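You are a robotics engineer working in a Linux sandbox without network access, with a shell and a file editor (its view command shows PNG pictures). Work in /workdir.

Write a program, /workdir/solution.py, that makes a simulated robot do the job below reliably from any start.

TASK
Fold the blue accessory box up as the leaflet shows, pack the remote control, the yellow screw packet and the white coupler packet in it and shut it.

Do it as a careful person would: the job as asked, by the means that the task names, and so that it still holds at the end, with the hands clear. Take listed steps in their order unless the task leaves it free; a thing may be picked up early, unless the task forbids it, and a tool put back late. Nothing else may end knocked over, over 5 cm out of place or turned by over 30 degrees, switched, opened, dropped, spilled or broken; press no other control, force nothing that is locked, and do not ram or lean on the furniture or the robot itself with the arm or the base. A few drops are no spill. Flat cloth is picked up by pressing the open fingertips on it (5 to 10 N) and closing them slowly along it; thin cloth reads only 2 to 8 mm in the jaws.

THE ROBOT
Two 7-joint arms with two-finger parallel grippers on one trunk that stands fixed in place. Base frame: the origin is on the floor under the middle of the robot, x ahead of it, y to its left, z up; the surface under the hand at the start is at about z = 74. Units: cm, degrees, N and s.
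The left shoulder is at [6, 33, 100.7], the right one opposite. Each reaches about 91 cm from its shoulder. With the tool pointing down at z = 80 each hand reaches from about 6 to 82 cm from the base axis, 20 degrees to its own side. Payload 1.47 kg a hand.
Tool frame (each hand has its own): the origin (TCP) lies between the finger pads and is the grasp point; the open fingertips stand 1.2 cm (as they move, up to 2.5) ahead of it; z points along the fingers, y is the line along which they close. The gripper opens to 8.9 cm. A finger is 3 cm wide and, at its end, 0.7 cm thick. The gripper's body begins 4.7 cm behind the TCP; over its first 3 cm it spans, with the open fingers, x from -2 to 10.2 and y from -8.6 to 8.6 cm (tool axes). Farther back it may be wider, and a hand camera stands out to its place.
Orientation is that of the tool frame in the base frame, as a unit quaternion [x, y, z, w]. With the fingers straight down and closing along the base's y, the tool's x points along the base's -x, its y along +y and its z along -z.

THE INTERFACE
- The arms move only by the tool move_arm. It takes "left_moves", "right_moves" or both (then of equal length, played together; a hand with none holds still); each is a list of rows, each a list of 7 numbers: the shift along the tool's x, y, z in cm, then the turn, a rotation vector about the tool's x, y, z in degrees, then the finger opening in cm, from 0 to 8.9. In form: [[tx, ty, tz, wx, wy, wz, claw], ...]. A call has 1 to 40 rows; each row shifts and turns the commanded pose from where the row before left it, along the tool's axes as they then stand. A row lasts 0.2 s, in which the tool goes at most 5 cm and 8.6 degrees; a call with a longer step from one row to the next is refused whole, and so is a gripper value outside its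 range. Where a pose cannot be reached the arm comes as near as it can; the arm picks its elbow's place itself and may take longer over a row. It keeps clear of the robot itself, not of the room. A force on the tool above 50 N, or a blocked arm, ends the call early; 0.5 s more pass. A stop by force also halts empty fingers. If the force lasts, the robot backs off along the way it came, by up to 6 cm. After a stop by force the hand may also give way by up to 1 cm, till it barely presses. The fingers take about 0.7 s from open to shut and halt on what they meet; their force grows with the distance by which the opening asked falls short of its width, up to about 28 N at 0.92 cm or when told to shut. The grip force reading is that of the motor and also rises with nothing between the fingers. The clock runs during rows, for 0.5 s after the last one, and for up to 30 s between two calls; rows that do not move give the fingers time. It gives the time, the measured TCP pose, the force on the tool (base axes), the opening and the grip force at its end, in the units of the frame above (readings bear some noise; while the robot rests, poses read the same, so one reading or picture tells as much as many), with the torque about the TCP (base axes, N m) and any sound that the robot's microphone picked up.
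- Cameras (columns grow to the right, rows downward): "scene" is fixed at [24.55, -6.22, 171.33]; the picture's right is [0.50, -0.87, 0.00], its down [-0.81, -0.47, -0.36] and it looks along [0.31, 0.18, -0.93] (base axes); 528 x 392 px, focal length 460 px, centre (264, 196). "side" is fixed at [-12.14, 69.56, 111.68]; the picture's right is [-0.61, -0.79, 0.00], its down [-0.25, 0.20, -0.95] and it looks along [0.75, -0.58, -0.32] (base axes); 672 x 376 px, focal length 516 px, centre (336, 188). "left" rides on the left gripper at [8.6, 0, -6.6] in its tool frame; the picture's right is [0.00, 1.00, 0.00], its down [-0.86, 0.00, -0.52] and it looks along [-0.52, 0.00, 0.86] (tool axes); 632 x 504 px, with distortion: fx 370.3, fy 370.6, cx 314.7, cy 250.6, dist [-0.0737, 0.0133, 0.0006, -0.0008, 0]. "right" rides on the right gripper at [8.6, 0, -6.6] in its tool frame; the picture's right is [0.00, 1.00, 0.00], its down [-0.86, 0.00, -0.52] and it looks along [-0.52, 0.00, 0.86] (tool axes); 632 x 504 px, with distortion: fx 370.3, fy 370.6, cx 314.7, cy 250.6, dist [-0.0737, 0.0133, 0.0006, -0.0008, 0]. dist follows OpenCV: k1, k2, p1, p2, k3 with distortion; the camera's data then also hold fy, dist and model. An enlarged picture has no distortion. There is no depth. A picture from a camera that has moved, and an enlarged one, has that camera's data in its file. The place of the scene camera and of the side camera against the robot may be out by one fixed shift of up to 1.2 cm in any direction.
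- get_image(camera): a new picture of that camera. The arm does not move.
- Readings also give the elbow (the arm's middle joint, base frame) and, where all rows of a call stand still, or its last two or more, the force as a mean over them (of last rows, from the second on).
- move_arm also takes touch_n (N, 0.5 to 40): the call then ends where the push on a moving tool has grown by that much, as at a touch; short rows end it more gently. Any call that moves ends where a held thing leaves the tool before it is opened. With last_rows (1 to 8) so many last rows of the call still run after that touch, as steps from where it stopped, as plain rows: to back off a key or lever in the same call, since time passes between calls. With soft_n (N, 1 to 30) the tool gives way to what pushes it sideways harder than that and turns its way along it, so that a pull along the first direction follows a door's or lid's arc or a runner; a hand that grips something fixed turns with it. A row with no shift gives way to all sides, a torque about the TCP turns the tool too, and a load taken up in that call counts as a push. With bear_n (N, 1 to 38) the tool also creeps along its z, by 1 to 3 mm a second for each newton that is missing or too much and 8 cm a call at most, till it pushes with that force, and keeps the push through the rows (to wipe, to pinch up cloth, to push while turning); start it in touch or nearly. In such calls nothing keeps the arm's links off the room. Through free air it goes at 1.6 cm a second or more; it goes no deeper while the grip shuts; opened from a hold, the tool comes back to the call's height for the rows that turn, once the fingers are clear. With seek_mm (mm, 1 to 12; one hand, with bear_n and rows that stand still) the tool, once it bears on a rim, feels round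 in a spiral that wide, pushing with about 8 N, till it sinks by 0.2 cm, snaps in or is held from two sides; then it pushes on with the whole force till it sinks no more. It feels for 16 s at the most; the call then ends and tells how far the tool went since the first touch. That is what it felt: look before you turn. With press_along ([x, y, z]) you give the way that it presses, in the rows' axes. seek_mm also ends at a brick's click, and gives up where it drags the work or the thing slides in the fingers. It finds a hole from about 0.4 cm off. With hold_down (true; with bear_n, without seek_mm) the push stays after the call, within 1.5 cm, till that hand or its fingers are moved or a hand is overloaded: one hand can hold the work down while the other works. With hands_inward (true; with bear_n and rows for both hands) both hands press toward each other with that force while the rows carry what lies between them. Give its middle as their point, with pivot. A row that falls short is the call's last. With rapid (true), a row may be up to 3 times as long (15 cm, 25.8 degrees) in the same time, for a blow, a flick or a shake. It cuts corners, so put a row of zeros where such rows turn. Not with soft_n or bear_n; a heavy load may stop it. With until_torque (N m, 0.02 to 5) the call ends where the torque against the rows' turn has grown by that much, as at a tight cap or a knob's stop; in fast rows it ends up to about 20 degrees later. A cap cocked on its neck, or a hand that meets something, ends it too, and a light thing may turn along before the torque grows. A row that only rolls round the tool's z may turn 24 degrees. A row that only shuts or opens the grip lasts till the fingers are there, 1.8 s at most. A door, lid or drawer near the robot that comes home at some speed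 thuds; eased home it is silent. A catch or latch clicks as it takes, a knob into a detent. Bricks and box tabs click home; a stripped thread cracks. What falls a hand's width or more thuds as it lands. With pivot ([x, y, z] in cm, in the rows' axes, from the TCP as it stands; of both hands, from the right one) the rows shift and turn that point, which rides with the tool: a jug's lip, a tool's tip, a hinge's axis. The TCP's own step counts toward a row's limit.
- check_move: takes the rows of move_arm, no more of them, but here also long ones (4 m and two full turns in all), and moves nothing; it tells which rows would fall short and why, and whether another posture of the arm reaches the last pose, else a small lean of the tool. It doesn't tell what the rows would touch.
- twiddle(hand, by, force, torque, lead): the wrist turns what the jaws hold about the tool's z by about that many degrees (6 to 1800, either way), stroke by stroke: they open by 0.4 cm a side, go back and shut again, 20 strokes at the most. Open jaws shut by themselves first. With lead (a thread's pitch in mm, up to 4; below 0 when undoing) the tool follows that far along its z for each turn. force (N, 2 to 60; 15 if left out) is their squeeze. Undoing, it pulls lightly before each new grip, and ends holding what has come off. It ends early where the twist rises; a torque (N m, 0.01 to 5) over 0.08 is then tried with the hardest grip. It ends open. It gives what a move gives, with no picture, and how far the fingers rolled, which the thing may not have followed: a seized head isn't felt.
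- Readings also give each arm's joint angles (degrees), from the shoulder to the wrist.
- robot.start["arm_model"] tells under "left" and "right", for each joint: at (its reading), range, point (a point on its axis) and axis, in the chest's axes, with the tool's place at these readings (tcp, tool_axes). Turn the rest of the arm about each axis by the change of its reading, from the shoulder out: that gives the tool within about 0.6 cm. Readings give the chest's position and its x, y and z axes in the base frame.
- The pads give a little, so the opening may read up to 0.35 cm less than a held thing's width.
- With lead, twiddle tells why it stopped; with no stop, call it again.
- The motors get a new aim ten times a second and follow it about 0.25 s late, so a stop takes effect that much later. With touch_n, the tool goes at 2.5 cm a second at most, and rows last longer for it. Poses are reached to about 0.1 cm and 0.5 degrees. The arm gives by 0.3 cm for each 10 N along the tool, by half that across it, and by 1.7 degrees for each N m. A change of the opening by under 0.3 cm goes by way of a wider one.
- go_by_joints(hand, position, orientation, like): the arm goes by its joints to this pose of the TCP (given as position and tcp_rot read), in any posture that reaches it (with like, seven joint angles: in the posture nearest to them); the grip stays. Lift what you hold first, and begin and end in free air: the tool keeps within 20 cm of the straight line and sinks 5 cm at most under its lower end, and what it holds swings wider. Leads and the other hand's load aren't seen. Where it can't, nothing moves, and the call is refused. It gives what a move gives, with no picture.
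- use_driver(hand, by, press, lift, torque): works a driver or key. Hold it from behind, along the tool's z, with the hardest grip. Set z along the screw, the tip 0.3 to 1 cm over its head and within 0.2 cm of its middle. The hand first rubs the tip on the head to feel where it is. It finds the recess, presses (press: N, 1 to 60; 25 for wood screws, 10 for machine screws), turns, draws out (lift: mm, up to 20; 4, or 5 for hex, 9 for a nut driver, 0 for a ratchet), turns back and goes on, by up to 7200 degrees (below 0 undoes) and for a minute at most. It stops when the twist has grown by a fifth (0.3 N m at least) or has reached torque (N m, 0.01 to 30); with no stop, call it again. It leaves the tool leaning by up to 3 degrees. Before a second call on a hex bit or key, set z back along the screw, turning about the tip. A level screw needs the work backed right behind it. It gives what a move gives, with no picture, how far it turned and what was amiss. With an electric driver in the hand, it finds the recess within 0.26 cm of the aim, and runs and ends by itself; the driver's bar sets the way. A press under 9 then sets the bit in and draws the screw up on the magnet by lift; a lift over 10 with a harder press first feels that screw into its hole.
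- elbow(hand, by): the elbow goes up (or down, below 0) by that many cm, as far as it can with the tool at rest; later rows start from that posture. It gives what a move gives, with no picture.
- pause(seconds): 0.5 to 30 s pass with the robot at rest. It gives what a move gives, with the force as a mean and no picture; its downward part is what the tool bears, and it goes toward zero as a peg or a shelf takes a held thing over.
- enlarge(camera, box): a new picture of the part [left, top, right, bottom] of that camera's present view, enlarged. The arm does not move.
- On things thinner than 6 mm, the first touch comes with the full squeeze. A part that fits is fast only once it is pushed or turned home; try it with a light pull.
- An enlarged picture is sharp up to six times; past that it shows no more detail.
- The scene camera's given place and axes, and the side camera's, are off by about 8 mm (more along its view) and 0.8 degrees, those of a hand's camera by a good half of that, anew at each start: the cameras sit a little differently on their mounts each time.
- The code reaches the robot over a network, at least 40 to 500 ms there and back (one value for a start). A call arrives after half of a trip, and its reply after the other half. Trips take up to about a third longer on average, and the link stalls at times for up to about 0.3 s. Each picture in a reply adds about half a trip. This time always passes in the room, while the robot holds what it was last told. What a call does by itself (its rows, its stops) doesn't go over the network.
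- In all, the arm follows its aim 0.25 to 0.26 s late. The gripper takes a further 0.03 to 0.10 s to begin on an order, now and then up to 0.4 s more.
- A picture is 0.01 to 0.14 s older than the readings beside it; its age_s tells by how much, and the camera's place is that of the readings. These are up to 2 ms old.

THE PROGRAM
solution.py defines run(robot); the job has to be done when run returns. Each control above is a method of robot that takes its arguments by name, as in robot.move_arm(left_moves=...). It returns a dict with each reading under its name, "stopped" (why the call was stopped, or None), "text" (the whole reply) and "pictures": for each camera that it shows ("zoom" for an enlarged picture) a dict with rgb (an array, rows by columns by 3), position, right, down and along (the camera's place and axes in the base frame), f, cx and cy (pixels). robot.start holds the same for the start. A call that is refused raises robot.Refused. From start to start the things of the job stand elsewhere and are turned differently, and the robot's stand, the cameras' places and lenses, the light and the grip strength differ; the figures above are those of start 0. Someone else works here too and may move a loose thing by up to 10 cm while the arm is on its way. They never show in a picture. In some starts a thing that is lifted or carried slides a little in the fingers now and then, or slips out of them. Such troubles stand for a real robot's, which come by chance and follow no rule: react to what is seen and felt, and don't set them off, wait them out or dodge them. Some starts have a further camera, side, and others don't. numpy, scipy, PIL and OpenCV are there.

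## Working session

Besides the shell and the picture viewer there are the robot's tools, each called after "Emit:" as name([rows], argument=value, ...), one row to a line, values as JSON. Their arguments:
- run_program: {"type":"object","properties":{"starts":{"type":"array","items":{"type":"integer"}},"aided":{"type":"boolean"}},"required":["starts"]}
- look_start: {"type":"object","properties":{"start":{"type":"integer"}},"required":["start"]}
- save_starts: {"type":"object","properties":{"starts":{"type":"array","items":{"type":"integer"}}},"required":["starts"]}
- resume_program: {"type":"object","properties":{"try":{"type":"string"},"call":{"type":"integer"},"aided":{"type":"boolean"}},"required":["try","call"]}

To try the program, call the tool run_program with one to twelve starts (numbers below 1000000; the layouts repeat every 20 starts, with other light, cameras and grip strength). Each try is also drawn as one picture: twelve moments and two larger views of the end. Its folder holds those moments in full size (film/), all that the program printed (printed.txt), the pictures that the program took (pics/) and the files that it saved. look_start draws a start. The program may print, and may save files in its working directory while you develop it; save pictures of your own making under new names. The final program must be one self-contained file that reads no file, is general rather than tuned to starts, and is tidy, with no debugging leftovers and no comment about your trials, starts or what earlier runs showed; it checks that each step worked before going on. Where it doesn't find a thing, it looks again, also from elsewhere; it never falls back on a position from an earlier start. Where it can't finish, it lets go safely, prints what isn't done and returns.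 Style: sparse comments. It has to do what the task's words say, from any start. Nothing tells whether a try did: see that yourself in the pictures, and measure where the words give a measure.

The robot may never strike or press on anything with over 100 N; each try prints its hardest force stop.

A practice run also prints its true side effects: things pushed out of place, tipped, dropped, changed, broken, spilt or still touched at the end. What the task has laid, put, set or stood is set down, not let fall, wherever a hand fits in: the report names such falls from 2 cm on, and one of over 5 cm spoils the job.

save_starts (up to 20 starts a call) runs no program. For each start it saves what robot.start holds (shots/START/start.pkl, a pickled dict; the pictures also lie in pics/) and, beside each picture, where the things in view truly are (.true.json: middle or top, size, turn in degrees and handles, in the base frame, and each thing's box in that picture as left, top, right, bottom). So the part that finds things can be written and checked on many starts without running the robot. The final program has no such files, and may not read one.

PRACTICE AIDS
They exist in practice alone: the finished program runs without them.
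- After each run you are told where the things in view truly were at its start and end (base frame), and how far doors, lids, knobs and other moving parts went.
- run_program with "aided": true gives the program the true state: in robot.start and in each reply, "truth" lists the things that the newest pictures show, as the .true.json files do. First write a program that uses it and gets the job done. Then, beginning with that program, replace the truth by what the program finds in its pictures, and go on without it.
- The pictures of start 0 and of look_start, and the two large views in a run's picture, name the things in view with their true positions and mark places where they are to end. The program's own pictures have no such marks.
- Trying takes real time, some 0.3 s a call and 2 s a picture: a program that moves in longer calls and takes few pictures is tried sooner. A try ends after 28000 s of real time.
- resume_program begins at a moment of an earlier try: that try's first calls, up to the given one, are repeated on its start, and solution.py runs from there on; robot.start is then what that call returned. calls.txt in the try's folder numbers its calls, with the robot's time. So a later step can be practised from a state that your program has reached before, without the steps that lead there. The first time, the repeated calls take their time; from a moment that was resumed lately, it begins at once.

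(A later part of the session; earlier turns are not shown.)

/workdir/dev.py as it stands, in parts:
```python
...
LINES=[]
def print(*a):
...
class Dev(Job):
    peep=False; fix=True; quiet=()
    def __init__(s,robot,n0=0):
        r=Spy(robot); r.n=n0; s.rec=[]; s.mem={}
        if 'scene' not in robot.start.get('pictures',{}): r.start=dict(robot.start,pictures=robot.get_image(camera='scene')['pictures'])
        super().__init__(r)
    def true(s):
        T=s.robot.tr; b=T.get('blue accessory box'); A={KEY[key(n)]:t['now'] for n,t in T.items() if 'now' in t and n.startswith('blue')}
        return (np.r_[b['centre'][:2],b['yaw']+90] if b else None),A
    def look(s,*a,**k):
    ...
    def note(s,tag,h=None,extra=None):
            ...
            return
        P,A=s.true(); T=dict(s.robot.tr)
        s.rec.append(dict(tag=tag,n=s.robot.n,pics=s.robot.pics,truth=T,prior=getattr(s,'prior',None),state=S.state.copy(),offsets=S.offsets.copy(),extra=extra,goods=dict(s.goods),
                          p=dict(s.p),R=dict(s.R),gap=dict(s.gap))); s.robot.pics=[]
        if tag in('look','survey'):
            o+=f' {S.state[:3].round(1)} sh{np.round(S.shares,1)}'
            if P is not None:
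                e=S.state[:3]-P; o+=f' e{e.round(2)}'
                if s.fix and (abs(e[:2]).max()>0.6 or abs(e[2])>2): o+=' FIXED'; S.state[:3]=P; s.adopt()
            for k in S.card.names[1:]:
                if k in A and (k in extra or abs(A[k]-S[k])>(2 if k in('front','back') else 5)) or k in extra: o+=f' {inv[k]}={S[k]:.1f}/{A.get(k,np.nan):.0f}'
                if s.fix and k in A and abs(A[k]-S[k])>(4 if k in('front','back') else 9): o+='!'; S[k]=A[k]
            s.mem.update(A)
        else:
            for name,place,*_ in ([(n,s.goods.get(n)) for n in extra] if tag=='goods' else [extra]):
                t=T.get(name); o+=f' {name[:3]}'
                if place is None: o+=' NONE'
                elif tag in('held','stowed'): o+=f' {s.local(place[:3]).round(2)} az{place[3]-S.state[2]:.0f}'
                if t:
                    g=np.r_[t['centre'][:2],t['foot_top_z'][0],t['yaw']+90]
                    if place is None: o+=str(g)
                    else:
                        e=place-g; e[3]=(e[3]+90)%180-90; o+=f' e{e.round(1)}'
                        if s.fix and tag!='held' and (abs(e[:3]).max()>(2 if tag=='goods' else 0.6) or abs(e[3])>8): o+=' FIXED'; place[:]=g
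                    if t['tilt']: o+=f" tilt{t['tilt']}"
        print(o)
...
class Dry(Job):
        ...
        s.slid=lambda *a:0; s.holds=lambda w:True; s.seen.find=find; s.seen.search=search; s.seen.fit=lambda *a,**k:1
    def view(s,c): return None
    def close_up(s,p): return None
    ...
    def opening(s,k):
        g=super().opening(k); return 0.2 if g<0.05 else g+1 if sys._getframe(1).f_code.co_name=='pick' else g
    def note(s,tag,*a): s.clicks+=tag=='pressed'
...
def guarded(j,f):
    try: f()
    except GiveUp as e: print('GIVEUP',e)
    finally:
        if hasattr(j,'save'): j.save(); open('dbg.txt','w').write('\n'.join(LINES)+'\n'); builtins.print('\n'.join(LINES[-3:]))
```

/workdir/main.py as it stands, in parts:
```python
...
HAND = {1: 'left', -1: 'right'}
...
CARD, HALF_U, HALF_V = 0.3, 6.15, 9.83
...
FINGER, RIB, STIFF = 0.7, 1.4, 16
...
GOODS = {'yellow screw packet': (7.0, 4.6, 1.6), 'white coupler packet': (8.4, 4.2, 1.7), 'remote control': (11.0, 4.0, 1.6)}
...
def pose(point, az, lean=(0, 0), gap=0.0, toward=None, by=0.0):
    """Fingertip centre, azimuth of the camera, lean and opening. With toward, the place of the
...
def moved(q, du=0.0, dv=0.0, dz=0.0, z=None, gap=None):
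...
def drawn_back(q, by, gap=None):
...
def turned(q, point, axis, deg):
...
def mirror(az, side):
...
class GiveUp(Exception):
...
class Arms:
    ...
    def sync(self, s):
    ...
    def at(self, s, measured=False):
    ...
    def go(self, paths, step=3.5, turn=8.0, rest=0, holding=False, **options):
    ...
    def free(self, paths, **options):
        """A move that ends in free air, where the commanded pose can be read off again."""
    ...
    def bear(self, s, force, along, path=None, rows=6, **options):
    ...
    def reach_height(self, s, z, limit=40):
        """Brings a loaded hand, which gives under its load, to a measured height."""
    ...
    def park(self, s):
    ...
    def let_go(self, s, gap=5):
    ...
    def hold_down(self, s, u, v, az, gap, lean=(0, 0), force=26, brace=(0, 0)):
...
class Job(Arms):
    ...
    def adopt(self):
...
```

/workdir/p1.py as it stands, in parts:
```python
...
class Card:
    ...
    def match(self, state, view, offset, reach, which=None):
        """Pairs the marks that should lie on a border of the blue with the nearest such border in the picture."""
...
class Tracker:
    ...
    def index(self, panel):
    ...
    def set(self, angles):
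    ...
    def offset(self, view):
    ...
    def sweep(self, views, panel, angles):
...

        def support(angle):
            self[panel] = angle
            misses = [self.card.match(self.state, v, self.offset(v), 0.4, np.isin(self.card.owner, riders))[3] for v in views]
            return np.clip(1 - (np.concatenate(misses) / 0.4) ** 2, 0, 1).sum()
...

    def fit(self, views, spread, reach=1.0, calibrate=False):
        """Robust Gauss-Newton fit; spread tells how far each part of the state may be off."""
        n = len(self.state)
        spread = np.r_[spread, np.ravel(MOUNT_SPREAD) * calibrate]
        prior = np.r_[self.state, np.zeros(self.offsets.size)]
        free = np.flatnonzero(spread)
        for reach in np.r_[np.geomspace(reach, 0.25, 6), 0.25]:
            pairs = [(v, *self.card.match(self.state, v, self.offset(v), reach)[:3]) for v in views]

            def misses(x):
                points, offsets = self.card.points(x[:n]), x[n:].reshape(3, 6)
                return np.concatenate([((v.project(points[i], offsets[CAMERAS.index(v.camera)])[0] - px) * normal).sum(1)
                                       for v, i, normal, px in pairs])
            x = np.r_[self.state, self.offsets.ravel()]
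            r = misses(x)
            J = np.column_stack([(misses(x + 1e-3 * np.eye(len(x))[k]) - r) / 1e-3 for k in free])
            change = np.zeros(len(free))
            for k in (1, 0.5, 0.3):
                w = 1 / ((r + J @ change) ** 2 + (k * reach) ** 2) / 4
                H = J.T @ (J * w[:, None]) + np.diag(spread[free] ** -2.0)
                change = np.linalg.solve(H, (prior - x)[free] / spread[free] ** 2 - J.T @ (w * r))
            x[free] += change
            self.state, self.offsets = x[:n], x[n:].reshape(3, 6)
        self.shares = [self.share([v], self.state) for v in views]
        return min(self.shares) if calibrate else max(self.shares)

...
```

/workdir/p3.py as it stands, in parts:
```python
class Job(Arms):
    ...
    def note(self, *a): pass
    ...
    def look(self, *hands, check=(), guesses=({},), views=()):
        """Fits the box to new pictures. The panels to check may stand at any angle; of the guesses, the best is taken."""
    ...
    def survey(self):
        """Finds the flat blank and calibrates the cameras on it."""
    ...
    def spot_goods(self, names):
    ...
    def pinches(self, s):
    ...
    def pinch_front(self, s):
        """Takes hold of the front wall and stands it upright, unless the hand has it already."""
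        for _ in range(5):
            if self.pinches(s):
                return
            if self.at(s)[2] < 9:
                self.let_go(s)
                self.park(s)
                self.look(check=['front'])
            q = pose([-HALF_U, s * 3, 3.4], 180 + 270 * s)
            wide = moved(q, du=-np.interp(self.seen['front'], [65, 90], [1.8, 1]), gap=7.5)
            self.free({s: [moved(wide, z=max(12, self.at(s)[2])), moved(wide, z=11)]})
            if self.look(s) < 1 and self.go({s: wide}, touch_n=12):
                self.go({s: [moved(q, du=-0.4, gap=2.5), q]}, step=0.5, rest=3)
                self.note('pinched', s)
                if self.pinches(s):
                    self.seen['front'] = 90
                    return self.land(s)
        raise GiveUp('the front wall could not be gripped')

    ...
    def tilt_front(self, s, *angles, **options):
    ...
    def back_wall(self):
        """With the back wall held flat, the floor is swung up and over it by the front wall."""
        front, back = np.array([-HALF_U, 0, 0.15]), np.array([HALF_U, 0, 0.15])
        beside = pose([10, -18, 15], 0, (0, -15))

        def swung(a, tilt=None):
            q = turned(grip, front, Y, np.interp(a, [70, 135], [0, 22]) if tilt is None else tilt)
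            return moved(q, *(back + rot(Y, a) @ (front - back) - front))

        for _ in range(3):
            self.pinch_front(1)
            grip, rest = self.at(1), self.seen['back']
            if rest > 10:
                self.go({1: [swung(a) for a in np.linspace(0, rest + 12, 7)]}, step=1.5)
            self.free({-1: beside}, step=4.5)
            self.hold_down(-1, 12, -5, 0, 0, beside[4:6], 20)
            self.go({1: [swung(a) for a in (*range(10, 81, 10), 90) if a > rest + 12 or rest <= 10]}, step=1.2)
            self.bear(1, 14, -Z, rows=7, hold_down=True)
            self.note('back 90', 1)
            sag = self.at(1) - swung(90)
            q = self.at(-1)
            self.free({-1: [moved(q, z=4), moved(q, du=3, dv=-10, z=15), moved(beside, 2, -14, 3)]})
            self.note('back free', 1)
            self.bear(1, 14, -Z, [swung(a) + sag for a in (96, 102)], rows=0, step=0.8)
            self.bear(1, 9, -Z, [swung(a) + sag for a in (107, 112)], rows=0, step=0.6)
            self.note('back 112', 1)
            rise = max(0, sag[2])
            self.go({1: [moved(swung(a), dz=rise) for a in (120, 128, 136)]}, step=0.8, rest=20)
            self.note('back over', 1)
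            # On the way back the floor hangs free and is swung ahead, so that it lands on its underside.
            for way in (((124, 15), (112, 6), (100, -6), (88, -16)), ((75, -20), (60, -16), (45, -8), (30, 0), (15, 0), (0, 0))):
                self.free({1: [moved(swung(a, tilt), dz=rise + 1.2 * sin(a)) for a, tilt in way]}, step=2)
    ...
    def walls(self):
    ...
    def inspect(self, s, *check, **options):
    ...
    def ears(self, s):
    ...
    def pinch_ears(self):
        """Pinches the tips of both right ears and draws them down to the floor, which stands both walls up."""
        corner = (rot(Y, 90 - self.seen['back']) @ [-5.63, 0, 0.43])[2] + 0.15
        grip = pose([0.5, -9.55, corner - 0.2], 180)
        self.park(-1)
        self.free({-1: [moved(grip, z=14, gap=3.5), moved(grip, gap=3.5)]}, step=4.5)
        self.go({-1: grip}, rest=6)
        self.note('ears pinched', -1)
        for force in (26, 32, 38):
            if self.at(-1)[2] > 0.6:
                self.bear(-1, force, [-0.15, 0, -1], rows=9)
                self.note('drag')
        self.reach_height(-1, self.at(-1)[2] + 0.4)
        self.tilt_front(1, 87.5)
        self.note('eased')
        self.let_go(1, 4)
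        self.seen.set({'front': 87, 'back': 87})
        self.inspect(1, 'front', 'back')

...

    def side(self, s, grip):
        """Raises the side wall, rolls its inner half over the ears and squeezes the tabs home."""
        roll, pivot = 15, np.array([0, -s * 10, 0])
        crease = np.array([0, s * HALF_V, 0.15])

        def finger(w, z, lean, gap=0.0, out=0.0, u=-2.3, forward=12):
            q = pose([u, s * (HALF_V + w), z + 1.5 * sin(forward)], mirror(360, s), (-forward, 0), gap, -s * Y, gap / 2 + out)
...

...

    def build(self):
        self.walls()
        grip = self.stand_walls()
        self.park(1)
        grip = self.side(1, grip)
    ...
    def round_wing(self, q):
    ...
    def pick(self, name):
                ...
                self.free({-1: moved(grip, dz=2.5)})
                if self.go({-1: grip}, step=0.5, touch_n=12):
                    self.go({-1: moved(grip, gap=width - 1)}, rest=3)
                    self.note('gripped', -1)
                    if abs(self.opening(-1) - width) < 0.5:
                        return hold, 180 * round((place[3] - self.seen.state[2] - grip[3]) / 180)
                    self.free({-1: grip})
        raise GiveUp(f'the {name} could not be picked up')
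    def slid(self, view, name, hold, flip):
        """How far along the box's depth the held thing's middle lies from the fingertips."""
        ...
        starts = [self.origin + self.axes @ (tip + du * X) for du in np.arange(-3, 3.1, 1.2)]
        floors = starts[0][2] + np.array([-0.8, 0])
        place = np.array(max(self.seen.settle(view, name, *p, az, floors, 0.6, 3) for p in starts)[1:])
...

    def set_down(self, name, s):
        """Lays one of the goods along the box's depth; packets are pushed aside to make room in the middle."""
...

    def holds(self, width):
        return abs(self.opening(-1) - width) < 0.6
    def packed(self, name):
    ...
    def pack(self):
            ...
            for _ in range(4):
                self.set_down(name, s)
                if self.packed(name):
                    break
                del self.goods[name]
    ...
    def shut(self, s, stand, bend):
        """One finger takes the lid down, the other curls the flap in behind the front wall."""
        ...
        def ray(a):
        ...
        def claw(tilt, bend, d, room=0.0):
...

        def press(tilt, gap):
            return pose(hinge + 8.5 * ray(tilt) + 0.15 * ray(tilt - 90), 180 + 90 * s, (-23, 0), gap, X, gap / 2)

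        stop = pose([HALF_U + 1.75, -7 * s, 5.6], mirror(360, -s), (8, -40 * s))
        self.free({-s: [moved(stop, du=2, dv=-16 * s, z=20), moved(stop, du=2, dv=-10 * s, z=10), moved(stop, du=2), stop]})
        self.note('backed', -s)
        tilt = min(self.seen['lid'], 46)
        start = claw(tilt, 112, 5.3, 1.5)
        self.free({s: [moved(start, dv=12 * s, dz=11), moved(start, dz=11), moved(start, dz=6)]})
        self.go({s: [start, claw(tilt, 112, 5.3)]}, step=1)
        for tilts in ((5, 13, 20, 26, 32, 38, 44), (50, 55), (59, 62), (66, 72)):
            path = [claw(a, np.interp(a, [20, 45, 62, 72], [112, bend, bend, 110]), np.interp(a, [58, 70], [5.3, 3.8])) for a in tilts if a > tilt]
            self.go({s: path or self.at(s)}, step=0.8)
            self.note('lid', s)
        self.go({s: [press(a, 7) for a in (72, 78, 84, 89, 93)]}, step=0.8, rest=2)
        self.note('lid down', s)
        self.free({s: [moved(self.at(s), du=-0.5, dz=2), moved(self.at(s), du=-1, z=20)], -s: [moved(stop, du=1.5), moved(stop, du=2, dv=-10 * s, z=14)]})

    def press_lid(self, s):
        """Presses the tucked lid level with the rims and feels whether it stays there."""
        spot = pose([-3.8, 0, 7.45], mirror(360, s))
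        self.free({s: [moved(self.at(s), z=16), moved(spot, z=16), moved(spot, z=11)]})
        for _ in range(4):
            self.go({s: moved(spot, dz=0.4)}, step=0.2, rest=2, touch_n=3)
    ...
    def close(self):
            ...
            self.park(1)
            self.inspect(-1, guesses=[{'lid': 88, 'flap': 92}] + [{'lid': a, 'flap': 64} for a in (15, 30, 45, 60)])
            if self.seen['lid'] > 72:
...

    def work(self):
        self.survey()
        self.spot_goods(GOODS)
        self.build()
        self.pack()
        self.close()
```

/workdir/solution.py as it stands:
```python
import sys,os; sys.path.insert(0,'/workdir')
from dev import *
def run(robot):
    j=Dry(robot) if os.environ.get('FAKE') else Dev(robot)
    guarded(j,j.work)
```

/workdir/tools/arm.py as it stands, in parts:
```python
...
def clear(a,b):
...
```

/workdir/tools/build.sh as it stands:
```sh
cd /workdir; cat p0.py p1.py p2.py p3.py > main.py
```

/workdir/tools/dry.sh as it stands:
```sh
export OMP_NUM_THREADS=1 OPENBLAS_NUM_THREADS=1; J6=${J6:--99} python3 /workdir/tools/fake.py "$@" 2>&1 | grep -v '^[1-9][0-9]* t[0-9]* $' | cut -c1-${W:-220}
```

```bash
cd /workdir && for k in 0 2 7 9 12 14 18; do echo == $k; awk '/ears pinched/{f=1} /rolled/{f=0} f' runs/048_start$k/dbg.txt | grep -E 'pinched: r|drag|eased|look|levelled' | sed 's/l\[[^]]*\] F\[[^]]*\] g[0-9.]* [0-9]*N //; s/sh\[[^]]*\] e\[[^]]*\]//' | cut -c1-130 | head -16; done
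```

```text
== 0
[102] ears pinched: r[ 0.4 -9.6  2.4] F[ 0. -1.  0.] g0.32 26N rbe=91 bw=66
[103] drag: r[ 0.3 -8.8  1.9] F[-4. -2. 22.] g0.48 26N rfe=100 fw=91 rbe=100 bw=72
[104] drag: r[ 0.  -8.7  0.6] F[-7. -1. 29.] g0.48 26N fw=92 bw=86
[110] eased: r[-0.  -9.7  1. ] F[ 2. -2.  0.] g0.33 26N rfe=91 rbe=91 fw=90
[115] look: [43.  14.4  0.4]  fw=87.4/90 bw=86.6/85 row=5.0/0
[127] look: [42.9 14.4  0.4]  fw=87.1/89 lfe=87.3/83 lbe=81.3/80
== 2
[125] ears pinched: r[ 0.6 -9.6  2.2] F[-0. -0. -0.] g0.31 21N rbe=90 bw=67 box[-0.  -0.1 -0.7]
[126] drag: r[ 0.3 -9.2  0.8] F[-4. -3. 18.] g0.36 21N rbe=93 rfe=93 fw=92 bw=82 box[-0.2 -0.   1.3]
[127] drag: r[ 0.3 -9.2  0.3] F[-5. -7. 31.] g0.36 21N bw=88 box[-0.2 -0.   1.3]
[133] eased: r[ 0.  -9.6  0.6] F[ 2.  0. -0.] g0.33 21N fw=90 rfe=90 bw=86 box[-0.2 -0.1 -0.7]
[138] look: [42.6 14.1 -0.2]  fw=88.5/89 bw=86.1/86 rfe=96.7/90
[150] look: [42.6 14.  -0.3]  lfe=81.7/81 lbe=83.3/nan rfe=96.8/90
[155] levelled: r[ 0.3 -9.4  0.5] F[-0. -0.  6.] g0.30 21N bw=85 fw=89 box[-0.1  0.1 -0.7]
[158] look: [42.6 14.  -0.2]  fw=89.7/89 bw=84.7/85 rfe=97.5/90
== 7
[102] ears pinched: r[ 0.3 -9.5  2.4] F[-1. -1.  0.] g0.35 25N rbe=91 bw=66
[103] drag: r[ 0.3 -8.7  2.2] F[-3. -3. 21.] g0.46 26N rfe=99 fw=92 rbe=98 bw=68 box[ 0.  -0.   1.2]
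[104] drag: r[ 0.2 -8.9  0.3] F[-2. -3. 26.] g0.46 25N bw=86 box[ 0.  -0.   1.2]
[110] eased: r[-0.2 -9.6  0.7] F[ 2. -1. -1.] g0.31 25N rfe=91 fw=90 rbe=91 bw=84
[115] look: [42.5 19.9  0. ]  fw=88.5/90 bw=84.8/84 rbe=73.8/90!
[127] look: [42.5 19.9 -0. ]  lfe=85.0/84 lbe=82.9/81 rbe=82.4/90
[128] levelled: r[ 0.1 -9.5  0.7] F[0. 0. 1.] g0.30 24N 
[131] look: [42.5 19.9 -0. ]  fw=88.4/88 bw=83.5/83 rbe=82.6/90
[136] levelled: r[ 0.1 -9.4  0.6] F[-1. -2.  6.] g0.31 25N 
[139] look: [42.5 19.9 -0. ]  fw=89.1/89 bw=83.7/83 rbe=84.8/91
== 9
[106] ears pinched: r[ 0.6 -9.5  2.3] F[-0. -1.  0.] g0.31 26N rbe=91 bw=67
[107] drag: r[ 0.3 -9.   1.2] F[-4. -2. 20.] g0.38 26N rfe=97 fw=91 rbe=98 bw=78
[108] drag: r[ 0.3 -9.   0.3] F[-5. -5. 29.] g0.38 26N bw=87 box[-0.1 -0.1  1.5]
[114] eased: r[ 0.  -9.7  0.6] F[ 3. -2.  1.] g0.30 25N rbe=91 fw=89 rfe=91 bw=86
[119] look: [45.  14.  -0.4]  fw=88.2/89 bw=86.0/85 rbe=81.0/90!
[131] look: [45.  14.1 -0.7]  lfe=82.9/82 lbe=86.3/nan rbe=81.3/90
[132] levelled: r[ 0.1 -9.5  0.6] F[ 0. -0.  1.] g0.30 25N 
[135] look: [44.9 14.1 -0.8]  fw=87.8/88 bw=84.0/84 rbe=81.7/90
[140] levelled: r[ 0.3 -9.5  0.5] F[-1.  0.  5.] g0.30 25N bw=85 fw=89 box[-0.  -0.   0.8]
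[143] look: [45.  14.2 -0.5]  fw=89.6/89 bw=84.6/85 rbe=79.4/90!
== 12
[107] ears pinched: r[ 0.5 -9.5  2.6] F[-0. -1.  1.] g0.32 26N rfe=91 rbe=91 box[ 0.  -0.1  1. ]
[108] drag: r[ 0.5 -8.8  2.5] F[-4. -2. 23.] g0.37 25N fw=92 rfe=98 rbe=98 bw=67 box[ 0.  -0.1  1. ]
[109] drag: r[ 0.5 -8.6  2.4] F[-5. -1. 32.] g0.43 26N  box[ 0. -0.  1.]
[110] drag: r[ 0.4 -8.6  1.6] F[-5. -2. 36.] g0.47 26N rfe=101 rbe=101 bw=76 box[ 0. -0.  1.]
[116] eased: r[ 0.  -9.6  1.9] F[ 2. -3.  0.] g0.32 25N fw=90 rfe=91 rbe=91
[121] look: [42.7 14.1 -0.4]  fw=88.1/90 bw=76.3/76 rbe=72.8/90!
[127] look: [42.6 14.1 -0.4]  fw=76.5/nan bw=72.3/nan
[130] look: [42.6 14.1 -0.4] 
[145] look: [42.5 14.  -0.6]  rfe=90.6/90 rbe=84.6/84
[149] ears pinched: r[ 0.4 -9.7  1.9] F[-0. -0. -0.] g0.27 25N rbe=90 bw=70 box[-0.  -0.1  0.6]
[150] drag: r[ 0.4 -9.1  1.8] F[-5. -3. 23.] g0.39 25N rfe=96 fw=91 rbe=96 bw=71 box[-0.  -0.1  0.6]
[151] drag: r[ 0.4 -8.9  1.5] F[-6. -2. 32.] g0.39 26N bw=74 box[-0.  -0.1  0.6]
[152] drag: r[ 0.3 -8.9  0.6] F[-7. -3. 36.] g0.45 26N fw=92 bw=83 box[-0.  -0.1  0.6]
[158] eased: r[-0.1 -9.8  1. ] F[ 4. -2.  0.] g0.34 25N rfe=91 rbe=91 fw=90
[163] look: [42.2 14.  -0.9]  fw=88.3/90 bw=83.0/82 rbe=73.6/90! row=5.4/0 rwt=-5.3/0
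[164] levelled: r[ 0.2 -9.6  0.9] F[-0.  0. -0.] g0.28 25N 
== 14
[102] ears pinched: r[ 0.5 -9.4  2.5] F[ 1. -2.  0.] g0.33 20N rbe=92 bw=67
[103] drag: r[ 0.2 -8.6  1.7] F[-3. -1. 20.] g0.46 22N rfe=100 fw=91 rbe=101 bw=76
[104] drag: r[-0.  -8.5  0.3] F[-6. -1. 28.] g0.53 21N bw=90
[110] eased: r[-0.2 -9.5  0.6] F[ 2. -2. -0.] g0.34 20N rbe=91 rfe=91 fw=89 bw=89
[115] look: [42.6 14.3 -0.4]  fw=87.9/89 bw=89.4/89 rfe=95.7/90
[127] look: [42.6 14.2 -0.4]  lfe=84.1/84 lbe=84.5/nan rfe=95.7/90
== 18
[121] ears pinched: r[ 0.7 -9.5  2.6] F[-0. -1.  1.] g0.31 25N rfe=90 rbe=90 bw=66
[122] drag: r[ 0.7 -8.7  2.4] F[-4. -2. 23.] g0.39 26N fw=91 rfe=99 rbe=99 bw=68
[123] drag: r[ 0.5 -8.6  1.6] F[-6. -1. 30.] g0.43 26N bw=76 box[ 0.1 -0.   1.3]
[124] drag: r[ 0.4 -8.7  0.3] F[-6. -3. 35.] g0.43 26N bw=89 box[ 0.1 -0.   1.3]
[130] eased: r[ 0.1 -9.6  0.6] F[ 2. -2. -0.] g0.32 25N fw=89 rbe=91 rfe=91 bw=88
[135] look: [42.5 14.1 -0.7]  fw=88.7/89 bw=88.3/87 rbe=74.5/90!
[147] look: [42.5 14.  -0.9]  lfe=83.4/83 lbe=84.8/nan
```

```bash
cd /workdir && for k in 0 2 5 7 9 12 14 18; do grep -hE 'back 90|back free|back 112|back over' runs/048_start$k/dbg.txt | sed 's/g0.[0-9]* [0-9]*N//' | cut -c1-120; echo; done; cat tools/fake.py | head -80
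```

```text
[55] back 90: l[ 6.8  3.1 16.7] F[-4.  3. 14.]  fw=8 bw=90 box[6.2 0.4 0.3]
[56] back free: l[ 6.9  2.9 16.7] F[-2.  1. 14.]  bw=89 box[ 6.4  0.3 -0.7]
[58] back 112: l[11.8  3.  16. ] F[ 1. -3.  8.]  fw=-4 bw=108 box[8.7 0.4 0.3]
[59] back over: l[16.2  3.4 12.4] F[0. 1. 7.]  fw=-26 bw=137 box[10.   0.8  0.3]

[59] back 90: l[ 6.5  3.  16. ] F[-5.  3. 10.]  fw=8 bw=89 box[6.1 0.7 0.4]
[60] back free: l[ 6.5  3.  13.8] F[-2.  1.  1.]  fw=43 bw=53 box[9.7 0.9 0.4]
[62] back 112: l[11.3  2.9 13.8] F[-11.   0.  17.]  fw=52 bw=56 row=-3 rwt=-3 box[13.4  0.9 -1.6]
[63] back over: l[16.4  2.7 12.3] F[-7. -5. 18.] g2.74 24N fw=91 bw=65 box[14.3  1.  -1.6]
[78] back 90: l[ 6.7  2.7 16.6] F[-2.  5. 12.]  fw=8 bw=89 rwt=-0 box[6.2 0.4 0.2]
[79] back free: l[ 6.7  2.3 16.5] F[-3.  1. 14.]  fw=11 bw=87 box[ 6.4  0.  -0.8]
[81] back 112: l[11.8  2.7 15.9] F[ 0. -3.  7.]  fw=-2 bw=108 box[8.8 0.5 0.2]
[82] back over: l[16.4  3.1 12.4] F[1. 1. 6.]  fw=-26 bw=137 box[10.2  1.   0.2]

[56] back 90: l[ 6.8  3.1 16.2] F[-5.  6. 10.]  fw=8 bw=89 box[ 5.8  2.6 -0.8]
[57] back free: l[ 6.9  3.  15.6] F[-4.  4. 11.]  fw=28 riw=-3 bw=67 rwt=-4 row=-9 box[ 8.   3.2 -0.8]
[59] back 112: l[11.8  3.  16.1] F[-2. -5. 11.]  fw=18 bw=87 row=-12 box[10.3  4.2 -0.8]
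[60] back over: l[16.4  3.2 11.9] F[-0. -0.  3.]  fw=-24 bw=135 box[9.9 4.3 0.2]

[55] back 90: l[ 6.8  3.2 16.2] F[-2.  2. 11.]  fw=7 bw=90 box[6.2 1.  0.3]
[56] back free: l[ 6.8  3.1 16.2] F[-3.  1. 12.]   box[ 6.2  0.9 -0.7]
[58] back 112: l[11.7  3.1 15.4] F[ 0. -2.  7.]  fw=-5 bw=110 box[ 8.5  1.  -0.7]
[59] back over: l[16.4  3.2 12.1] F[0. 0. 6.]  fw=-24 bw=136 box[10.4  1.1  0.3]

[59] back 90: l[ 6.7  3.1 16. ] F[-4.  2. 13.]  fw=7 bw=90 box[ 6.2  0.1 -0.2]
[60] back free: l[ 6.7  2.9 16. ] F[-1. -1. 14.]   box[ 6.3 -0.2 -0.2]
[62] back 112: l[11.6  3.1 15.2] F[ 1. -3.  9.]  fw=-5 bw=110 box[ 8.6 -0.1 -0.2]
[63] back over: l[16.2  3.3 12. ] F[2. 1. 8.]  fw=-25 bw=136 box[10.4 -0.  -0.2]

[60] back 90: l[ 6.7  3.  15.7] F[-3.  1. 12.]  fw=7 bw=90 box[ 6.  -1.5  0.1]
[61] back free: l[ 6.8  3.  15.7] F[-2.  2. 13.]  fw=6 bw=91 box[ 6.  -1.5 -0.9]
[63] back 112: l[11.6  2.9 14.8] F[ 0. -2.  6.]  fw=-7 bw=111 box[ 8.2 -2.1 -0.9]
[64] back over: l[16.1  3.2 11.7] F[ 1. -0.  6.]  fw=-24 bw=136 box[10.1 -2.4  0.1]

[55] back 90: l[ 6.6  3.  16.1] F[-3.  4. 10.]  fw=9 bw=89 box[ 6.   1.7 -0.7]
[56] back free: l[ 6.6  2.8 16.1] F[-2. -1. 10.]  fw=13 low=-3 bw=84 box[ 6.5  1.6 -0.7]
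[58] back 112: l[11.7  3.1 15.6] F[ 0. -2.  7.]  fw=-0 low=-1 bw=105 box[8.8 2.5 0.3]
[59] back over: l[16.3  3.2 12.1] F[ 1. -1.  6.]  fw=-24 bw=136 box[10.   3.   0.3]

[55] back 90: l[ 6.5  3.2 15.7] F[-5.  5.  9.]  fw=8 bw=89 box[ 5.8  2.3 -0.5]
[56] back free: l[ 6.5  3.  13.8] F[-2. -1.  2.]  fw=46 bw=48 box[ 9.5  2.8 -0.5]
[58] back 112: l[11.5  3.2 13.6] F[-5.  1.  5.]  fw=50 bw=53 box[13.6  4.1 -0.5]
[59] back over: l[16.   3.1 12.6] F[-12.   4.  22.] g2.28 28N fw=84 bw=61 riw=-3 box[14.6  4.2 -0.5]
[74] back 90: l[ 6.6  2.4 15.7] F[-4.  1. 12.]  fw=9 bw=88 riw=-0 box[6.2 1.4 0.1]
[75] back free: l[ 6.8  2.3 15.7] F[-2. -0. 14.]   box[6.4 1.4 0.1]
[77] back 112: l[11.5  2.3 15. ] F[ 1. -1.  6.]  fw=-4 bw=109 box[8.6 1.9 0.1]
[78] back over: l[16.   2.3 11.6] F[ 0. -0.  6.]  fw=-25 bw=136 box[10.1  2.2  1.1]

# dry run of solution.py on a kinematic robot: crashes, long rows, reach and arm-arm clearance.  usage: fake.py [layouts|all] 
import sys,pickle,runpy,json,os,io,contextlib,numpy as np
sys.path.insert(0,'/workdir/tools')
from arm import *
class Refused(Exception): pass
class Fake:
    Refused=Refused
    def __init__(s,n):
        s.start=pickle.load(open(f'/workdir/shots/{n}/start.pkl','rb')); s.s=dict(s.start); s.s['text']=''; s.s['stopped']=None
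        t=json.load(open(f'/workdir/shots/{n}/pics/000_scene.true.json')); s.s['truth']=t if isinstance(t,list) else t['things']; s.t=0; s.things={}
        for c in('scene','side','left','right'):
            t=json.load(open(f'/workdir/shots/{n}/pics/000_{c}.true.json')); s.things.update({x['name']:x for x in (t if isinstance(t,list) else t['things'])})
        s.q={h:np.radians(s.s[h+'_joint angles']) for h in M}; s.off=np.array(s.s['chest position'])-CH; s.bad={}; s.n=0
        s.sp={h:spheres(h,s.q[h],8) for h in M}
    def where(s):
        f=sys._getframe(); o=''
        while f:
            if f.f_code.co_filename.endswith(('main.py','solution.py')) and f.f_code.co_name not in('go','free','bear','run','hold_down','lift_off','fly','guarded','let_go'): o=o or f'{f.f_code.co_name}:{f.f_lineno}'
            f=f.f_back
        return o
    def flag(s,kind,val,txt):
        k=(s.where(),kind)
        if k not in s.bad or val<s.bad[k][0]: s.bad[k]=(val,txt)
    def move_arm(s,left_moves=None,right_moves=None,**k):
        s.s=dict(s.s); s.n+=1; R={h:r for h,r in(('left',left_moves),('right',right_moves)) if r}; n=len(left_moves or right_moves); assert n<=40
        for i in range(n):
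            for h,rows in R.items():
                r=rows[i]; p=np.array(s.s[h+'_position'],float); Q=Rot.from_quat(s.s[h+'_tcp_rot'])
                assert np.linalg.norm(r[:3])<=5 and np.linalg.norm(r[3:6])<=8.6 and 0<=r[6]<=8.9,(h,r)
                p=p+Q.apply(r[:3]); Q=Q*Rot.from_rotvec(r[3:6],degrees=True)
                s.s[h+'_position']=p; s.s[h+'_tcp_rot']=Q.as_quat(); s.s[h+'_finger_gap']=r[6]
                if np.abs(r[:6]).max()<1e-3: continue
                qo=s.q[h]; s.q[h]=q=ik(h,s.q[h],p-s.off,Q.as_matrix(),2); s.sp[h]=sp=spheres(h,q,r[6]); s.s[h+'_joint angles']=np.degrees(q)
                m=np.degrees(np.minimum(q-M[h]['rng'][:,0],M[h]['rng'][:,1]-q)); m[3]=min(np.degrees(q[3])-25,m[3])
                if m.min()<4: s.flag('J'+h[0],m.min(),f'{h[0]}J{m.argmin()+1}={np.degrees(q[m.argmin()]):.0f}')
                if np.degrees(q[5])<int(os.environ.get('J6',12)): s.flag('J6'+h[0],q[5],f'{h[0]}J6={np.degrees(q[5]):.0f}')
                if i and np.degrees(abs(q-qo).max())>25: s.flag('jump'+h[0],-abs(q-qo).max(),f'{h[0]}jump{np.degrees(abs(q-qo).max()):.0f}')
                if abs(swivel(h,q))>70: s.flag('sw'+h[0],-abs(swivel(h,q)),f'{h[0]}sw{swivel(h,q):.0f}')
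                z=[(c[2]-r_-74,nm) for c,r_,nm in zip(*sp) if nm not in('base','finger')]
                if min(z)[0]<0.8: s.flag('z'+h[0],min(z)[0],f'{h[0]}{min(z)[1]} low {min(z)[0]:.1f}')
                own=[j for j,nm in enumerate(sp[2]) if nm in('base',)],[j for j,nm in enumerate(sp[2]) if nm in('wrist','body','cam','knuckle','finger')]
                c=clear(*[(sp[0][j],sp[1][j],[sp[2][x] for x in j]) for j in own])
                if c[0]<2: s.flag('self'+h[0],c[0],f'{h[0]}self {c[0]:.1f}')
            c=clear(s.sp['left'],s.sp['right'])
            if c[0]<float(os.environ.get('C',1.2)): s.flag('c',c[0],'%.1f %s/%s'%c)
        s.t+=0.5+0.2*n
        if os.environ.get('V'): print(s.where(),*[h[0]+str(np.degrees(s.q[h]).round().astype(int)) for h in R],file=sys.stderr)
        return s.s
    def go_by_joints(s,hand,position,orientation,like=None):
        s.s=dict(s.s); q=np.radians(like) if like is not None else s.q[hand]
        s.q[hand]=q=ik(hand,q,np.array(position)-s.off,Rot.from_quat(orientation).as_matrix(),30); s.sp[hand]=spheres(hand,q,8)
        s.s[hand+'_position']=np.array(position,float); s.s[hand+'_tcp_rot']=orientation; s.s[hand+'_joint angles']=np.degrees(q); s.t+=4
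        return s.s
    def get_image(s,camera): return s.s
    def pause(s,seconds): return s.s
    def enlarge(s,camera,box): return dict(pictures=dict(zoom=dict(rgb=np.zeros((4,4,3),np.uint8))))
def one(n):
    f=Fake(n)
    with contextlib.redirect_stdout(io.StringIO()): runpy.run_path('/workdir/solution.py')['run'](f)
    return f'{n} t{f.t:.0f} '+'; '.join(f'{k[0]} {v[1]}' for k,v in f.bad.items())
if __name__=='__main__':
    os.chdir('/tmp'); os.environ['FAKE']='1'; a=sys.argv[1:] or ['0']
    import multiprocessing as mp
    for o in mp.Pool(2).imap(one,range(20) if a==['all'] else map(int,a)): print(o)
```

```bash
cd /workdir && python - <<'EOF'
s=open('p1.py').read()
old=s[s.index("        def support(angle):"):s.index("    def fit(self")]
new='''        expected = self[panel]

        def support(angle):
            self[panel] = angle
            misses = [self.card.match(self.state, v, self.offset(v), 0.4, np.isin(self.card.owner, riders))[3] for v in views]
            return (np.clip(1 - (np.concatenate(misses) / 0.3) ** 2, 0, 1) - 0.35).sum() - 0.1 * min(abs(angle - expected), 30)
        self[panel] = max(angles, key=support)

'''
s=s.replace(old,new); open('p1.py','w').write(s)

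s=open('p3.py').read()
def rep(a,b):
    global s
    assert s.count(a)==1,(s.count(a),a); s=s.replace(a,b)
def between(a,b,new):
    global s
    i=s.index(a); j=s.index(b,i); s=s[:i]+new+s[j:]
rep("beside = pose([10, -18, 15], 0, (0, -15))","beside = pose([11, -18, 15], 0, (8, -15))")
between("            self.hold_down(-1, 12, -5, 0, 0, beside[4:6], 20)","            q = self.at(-1)\n",'''            self.hold_down(-1, 12.4, -5, 0, 0, beside[4:6], 20)
            self.go({1: [swung(a) for a in (*range(10, 91, 10), 97) if a > rest + 12 or rest <= 10]}, step=1.2)
            # Friction on the table has to hold the crease in place once the other hand has left.
            for _ in range(4):
                self.bear(1, 16, -Z, moved(self.at(1), dv=np.clip(self.force(1)[1] / STIFF, -0.5, 0.5)), hold_down=True)
                self.note('back 97', 1)
                if self.force(1)[2] > 13 and abs(self.force(1)[1]) < 2.5:
                    break
            sag = self.at(1) - swung(97)
''')
rep("self.bear(1, 14, -Z, [swung(a) + sag for a in (96, 102)], rows=0, step=0.8)","self.bear(1, 13, -Z, swung(102) + sag, rows=0, step=0.6)")
between("        grip = pose([0.5, -9.55, corner - 0.2], 180)","    def side(self",'''        grip = pose([0.5, -9.55, corner], 180)
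        self.park(-1)
        self.free({-1: [moved(grip, z=14, gap=3.5), moved(grip, gap=3.5)]}, step=4.5)
        self.go({-1: grip}, rest=6)
        self.note('ears pinched', -1)
        for force, rock in ((26, 0), (33, 0), (37, 4), (38, 6), (38, 6)):
            q = self.at(-1)
            if q[2] > 0.6:
                # Under load the arm gives way inwards, which would twist the ears in the fingers.
                q = moved(q, dv=np.clip(grip[1] - q[1] - 0.025 * (force - self.force(-1)[2]), -0.7, 0.3))
                path = [turned(q, q[:3] + 0.8 * Z, Y, a) for a in (0, rock, -rock, 0)]
                self.bear(-1, force, [-0.15, 0, -1], path, rows=5, step=0.15, turn=2)
                self.note('drag')
        self.reach_height(-1, max(self.at(-1)[2], 0.3) + 0.45)
        self.go({-1: moved(self.at(-1), dv=np.clip(grip[1] - self.at(-1)[1], -1, 1))}, step=0.3)
        self.tilt_front(1, 87.5)
        self.note('eased')
        self.let_go(1, 4)
        self.seen.set({'front': 87, 'back': 87})
        self.inspect(1, 'front', 'back')

    def upright(self):
        return all(82 < self.seen[wall] < 92 for wall in ('front', 'back'))

    def stand_walls(self):
        for _ in range(4):
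            self.ears(-1)
            self.pinch_ears()
            if self.upright():
                self.ears(1)
                if self.upright():
                    return self.at(-1)
            self.let_go(-1, 3.5)
            self.park(-1)
            self.park(1)
            self.look(check=['front', 'back'])
        raise GiveUp('the front and back walls could not be stood upright')

''')
rep('''                if self.go({-1: grip}, step=0.5, touch_n=12):
                    self.go({-1: moved(grip, gap=width - 1)}, rest=3)
                    self.note('gripped', -1)
                    if abs(self.opening(-1) - width) < 0.5:
                        return hold, 180 * round((place[3] - self.seen.state[2] - grip[3]) / 180)
''','''                early = 0 if self.go({-1: grip}, step=0.5, touch_n=12) else self.at(-1)[2] + 0.15 - grip[2]
                if early < 0.9:
                    grip = moved(grip, dz=early)
                    self.go({-1: moved(grip, gap=width - 1)}, rest=3)
                    self.note('gripped', -1)
                    if self.holds(width):
                        return hold + early, 180 * round((place[3] - self.seen.state[2] - grip[3]) / 180)
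''')
rep("floors = starts[0][2] + np.array([-0.8, 0])","floors = starts[0][2] + np.array([-0.3, 0.1])")
between("    def set_down(self","    def holds(self",'''    def lower(self, name, s):
        """Takes one of the goods down to the box's floor, along its depth and close to the back wall."""
        width = GOODS[name][1]
        hold, flip = self.pick(name)
        spot = pose([0.35 if s else 0.6, 2.4 * s, CARD + hold], 0, (-25, 0), width - 1)
        self.go({-1: self.round_wing(self.at(-1))[::-1] + [moved(spot, du=-1, z=13)]}, holding=True)
        for attempt in range(4):
            if not (self.holds(width) and self.go({-1: moved(spot, du=-0.5, z=10.5)}, holding=True)):
                return False
            view = self.view('right')
            self.look(views=[view])
            goal = moved(spot, du=np.clip(-self.slid(view, name, hold, flip), -3, 1.5) + 0.3 * attempt)
            self.go({-1: moved(goal, z=10)}, holding=True)
            self.go({-1: [moved(goal, dz=0.5), moved(goal, du=0.3 * (s == 0), dz=0.3), moved(goal, du=0.3 * (s == 0), dz=-0.4)]},
                    step=0.4, touch_n=6, holding=True)
            self.note('down', -1)
            if self.at(-1)[2] < spot[2] + 2.2:
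                return self.holds(width)
        raise GiveUp(f'the {name} does not go into the box')

    def release(self, name, s):
        """Packets are pushed aside to make room in the middle."""
        width, q = GOODS[name][1], self.at(-1)
        loose = moved(q, dz=0.1, gap=width + 0.6)
        self.free({-1: [loose, moved(loose, dz=2.7)]}, step=1)
        if s:
            start = pose([0.35, q[1] - s * (width / 2 + FINGER + 0.6), 1.4], 0, (-25, 0))
            end = pose([0.35, s * (7.7 - width - FINGER), 1.4], 0, (-25, 0))
            self.free({-1: [moved(start, z=4), start, end, moved(end, dv=-0.5 * s)]}, step=1.5)

''')
rep('''                self.set_down(name, s)
                if self.packed(name):
''','''                if self.lower(name, s):
                    self.release(name, s)
                if self.packed(name):
''')
between("        def press(tilt, gap):","    def press_lid",'''        def press(tilt, gap):
            return pose(hinge + 6.9 * ray(tilt) + 0.15 * ray(tilt - 90), 180 + 90 * s, (-24, 0), gap, X, gap / 2)

        stop = pose([HALF_U + 1.75, -7 * s, 5.6], mirror(360, -s), (8, -40 * s))
        self.free({-s: [moved(stop, du=2, dv=-16 * s, z=20), moved(stop, du=2, dv=-10 * s, z=10), moved(stop, du=2), stop]})
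        self.note('backed', -s)
        tilt = min(self.seen['lid'] + 1.6 * (self.seen['back'] - stand) - 0.8, 46)
        start = claw(tilt, 100, 4.3, 1.5)
        self.free({s: [moved(start, dv=12 * s, dz=11), moved(start, dz=11), moved(start, dz=6)]})
        caught = self.go({s: [start, claw(tilt, 112, 4.8, 1), claw(tilt, 112, 5.3)]}, step=1, rest=1) and self.last[HAND[s] + '_finger_force'] < 6
        self.note('caught', s)
        if caught:
            for tilts in ((5, 13, 20, 26, 32, 38, 44), (50, 55), (59, 62), (66, 72)):
                path = [claw(a, np.interp(a, [20, 45, 62, 72], [112, bend, bend, 110]), np.interp(a, [58, 70], [5.3, 3.8])) for a in tilts if a > tilt]
                self.go({s: path or self.at(s)}, step=0.8)
                self.note('lid', s)
            for a in (72, 78, 84, 90):
                self.go({s: press(a, 7.5)}, step=0.6, rest=1)
                self.note('lid down', s)
        loose = moved(self.at(s), du=-0.3 * caught, dz=2, gap=7.5)
        self.free({s: [loose, moved(loose, du=-0.5, z=max(20, loose[2] + 7))], -s: [moved(stop, du=1.5), moved(stop, du=2, dv=-10 * s, z=14)]})

''')
rep("for a in (15, 30, 45, 60)]","for a in (0, 15, 30, 45, 60)]")
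rep('''        for _ in range(5):
            if self.pinches(s):
                return
''','''        for _ in range(5):
            if self.pinches(s):
                return
            if self.seen['lid'] > 25:
                break
''')
s=s.rstrip('\n')+'''

    def withdraw(self):
        """Puts down what the hands hold and takes them clear."""
        for s in HAND:
            with suppress(self.robot.Refused):
                self.sync(s)
                q = self.at(s)
                if self.opening(s) > max(self.gap[s] + 0.5, 3):
                    if q[2] > 9:
                        self.go({s: [moved(q, z=14), pose([-3, -26, 14], 0, (-25, 0), q[6])]}, holding=True)
                    self.go({s: moved(self.at(s), z=0.5)}, step=0.5, touch_n=6, holding=True)
                q = moved(self.at(s), gap=max(self.opening(s) + 1, 3) if self.opening(s) > 0.08 else 0)
                q[6] = min(q[6], 8.9)
                self.free({s: [q, drawn_back(q, 12)]}, step=1.5)
                self.park(s)


def run(robot):
    job = Job(robot)
    steps = [('finding the box', job.survey), ('folding the box', job.build), ('packing the goods', job.pack), ('shutting the lid', job.close)]
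    for i, (_, step) in enumerate(steps):
        try:
            step()
        except (GiveUp, robot.Refused) as trouble:
            job.withdraw()
            print(f'Stopped: {trouble}. Not done: {", ".join(name for name, _ in steps[i:])}.')
            return
    print('The box is folded, packed and shut.')
'''
rep('''    def build(self):
        self.walls()''','''    def build(self):
        self.spot_goods(GOODS)
        self.walls()''')
rep('''
    def work(self):
        self.survey()
        self.spot_goods(GOODS)
        self.build()
        self.pack()
        self.close()
''','')
open('p3.py','w').write(s)
d=open('dev.py').read()
d=d.replace("    def true(s):","    def work(s): s.survey(); s.build(); s.pack(); s.close()\n    def true(s):")
d=d.replace("    def view(s,c): return None","    def work(s): s.survey(); s.build(); s.pack(); s.close()\n    def view(s,c): return None")
d=d.replace("sys._getframe(1).f_code.co_name=='pick'","sys._getframe(1).f_code.co_name=='holds'")
d=d.replace("    except GiveUp as e: print('GIVEUP',e)","    except GiveUp as e: print('GIVEUP',e); j.withdraw()")
open('dev.py','w').write(d)
EOF
sh tools/build.sh; time sh tools/dry.sh 0 5 8 9 12 14
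```

```text
0 t613 side:906 ljump25
8 t617 front_wall:652 0.9 wrist/wrist
12 t614 front_wall:652 1.0 wrist/wrist
14 t613 side:906 ljump25
real	0m15.092s
user	0m28.599s
sys	0m0.158s
```

```bash
cd /workdir && python - <<'EOF'
d=open('dev.py').read()
d=d.replace("peep=False; fix=True; quiet=()","peep=False; fix=False; quiet=('landed',)")
d=d.replace("if s.fix and (abs(e[:2]).max()>0.6 or abs(e[2])>2): o+=' FIXED'; S.state[:3]=P; s.adopt()","if abs(e[:2]).max()>0.6 or abs(e[2])>2: o+=' OFF'")
d=d.replace("if s.fix and k in A and abs(A[k]-S[k])>(4 if k in('front','back') else 9): o+='!'; S[k]=A[k]","if k in A and abs(A[k]-S[k])>(4 if k in('front','back') else 9): o+='!'")
d=d.replace("if s.fix and tag!='held' and (abs(e[:3]).max()>(2 if tag=='goods' else 0.6) or abs(e[3])>8): o+=' FIXED'; place[:]=g","if abs(e[:3]).max()>(2 if tag=='goods' else 0.7) or abs(e[3])>8: o+=' OFF'")
d=d.replace("builtins.print('\\n'.join(LINES[-3:]))","builtins.print('\\n'.join(LINES[-2:]))")
open('dev.py','w').write(d)
EOF
grep -n "OFF\|'!'" dev.py | cut -c1-140; sh tools/dry.sh 0
```

```text
57:                if abs(e[:2]).max()>0.6 or abs(e[2])>2: o+=' OFF'
60:                if k in A and abs(A[k]-S[k])>(4 if k in('front','back') else 9): o+='!'
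72:                        if abs(e[:3]).max()>(2 if tag=='goods' else 0.7) or abs(e[3])>8: o+=' OFF'
0 t613 side:906 ljump25
```

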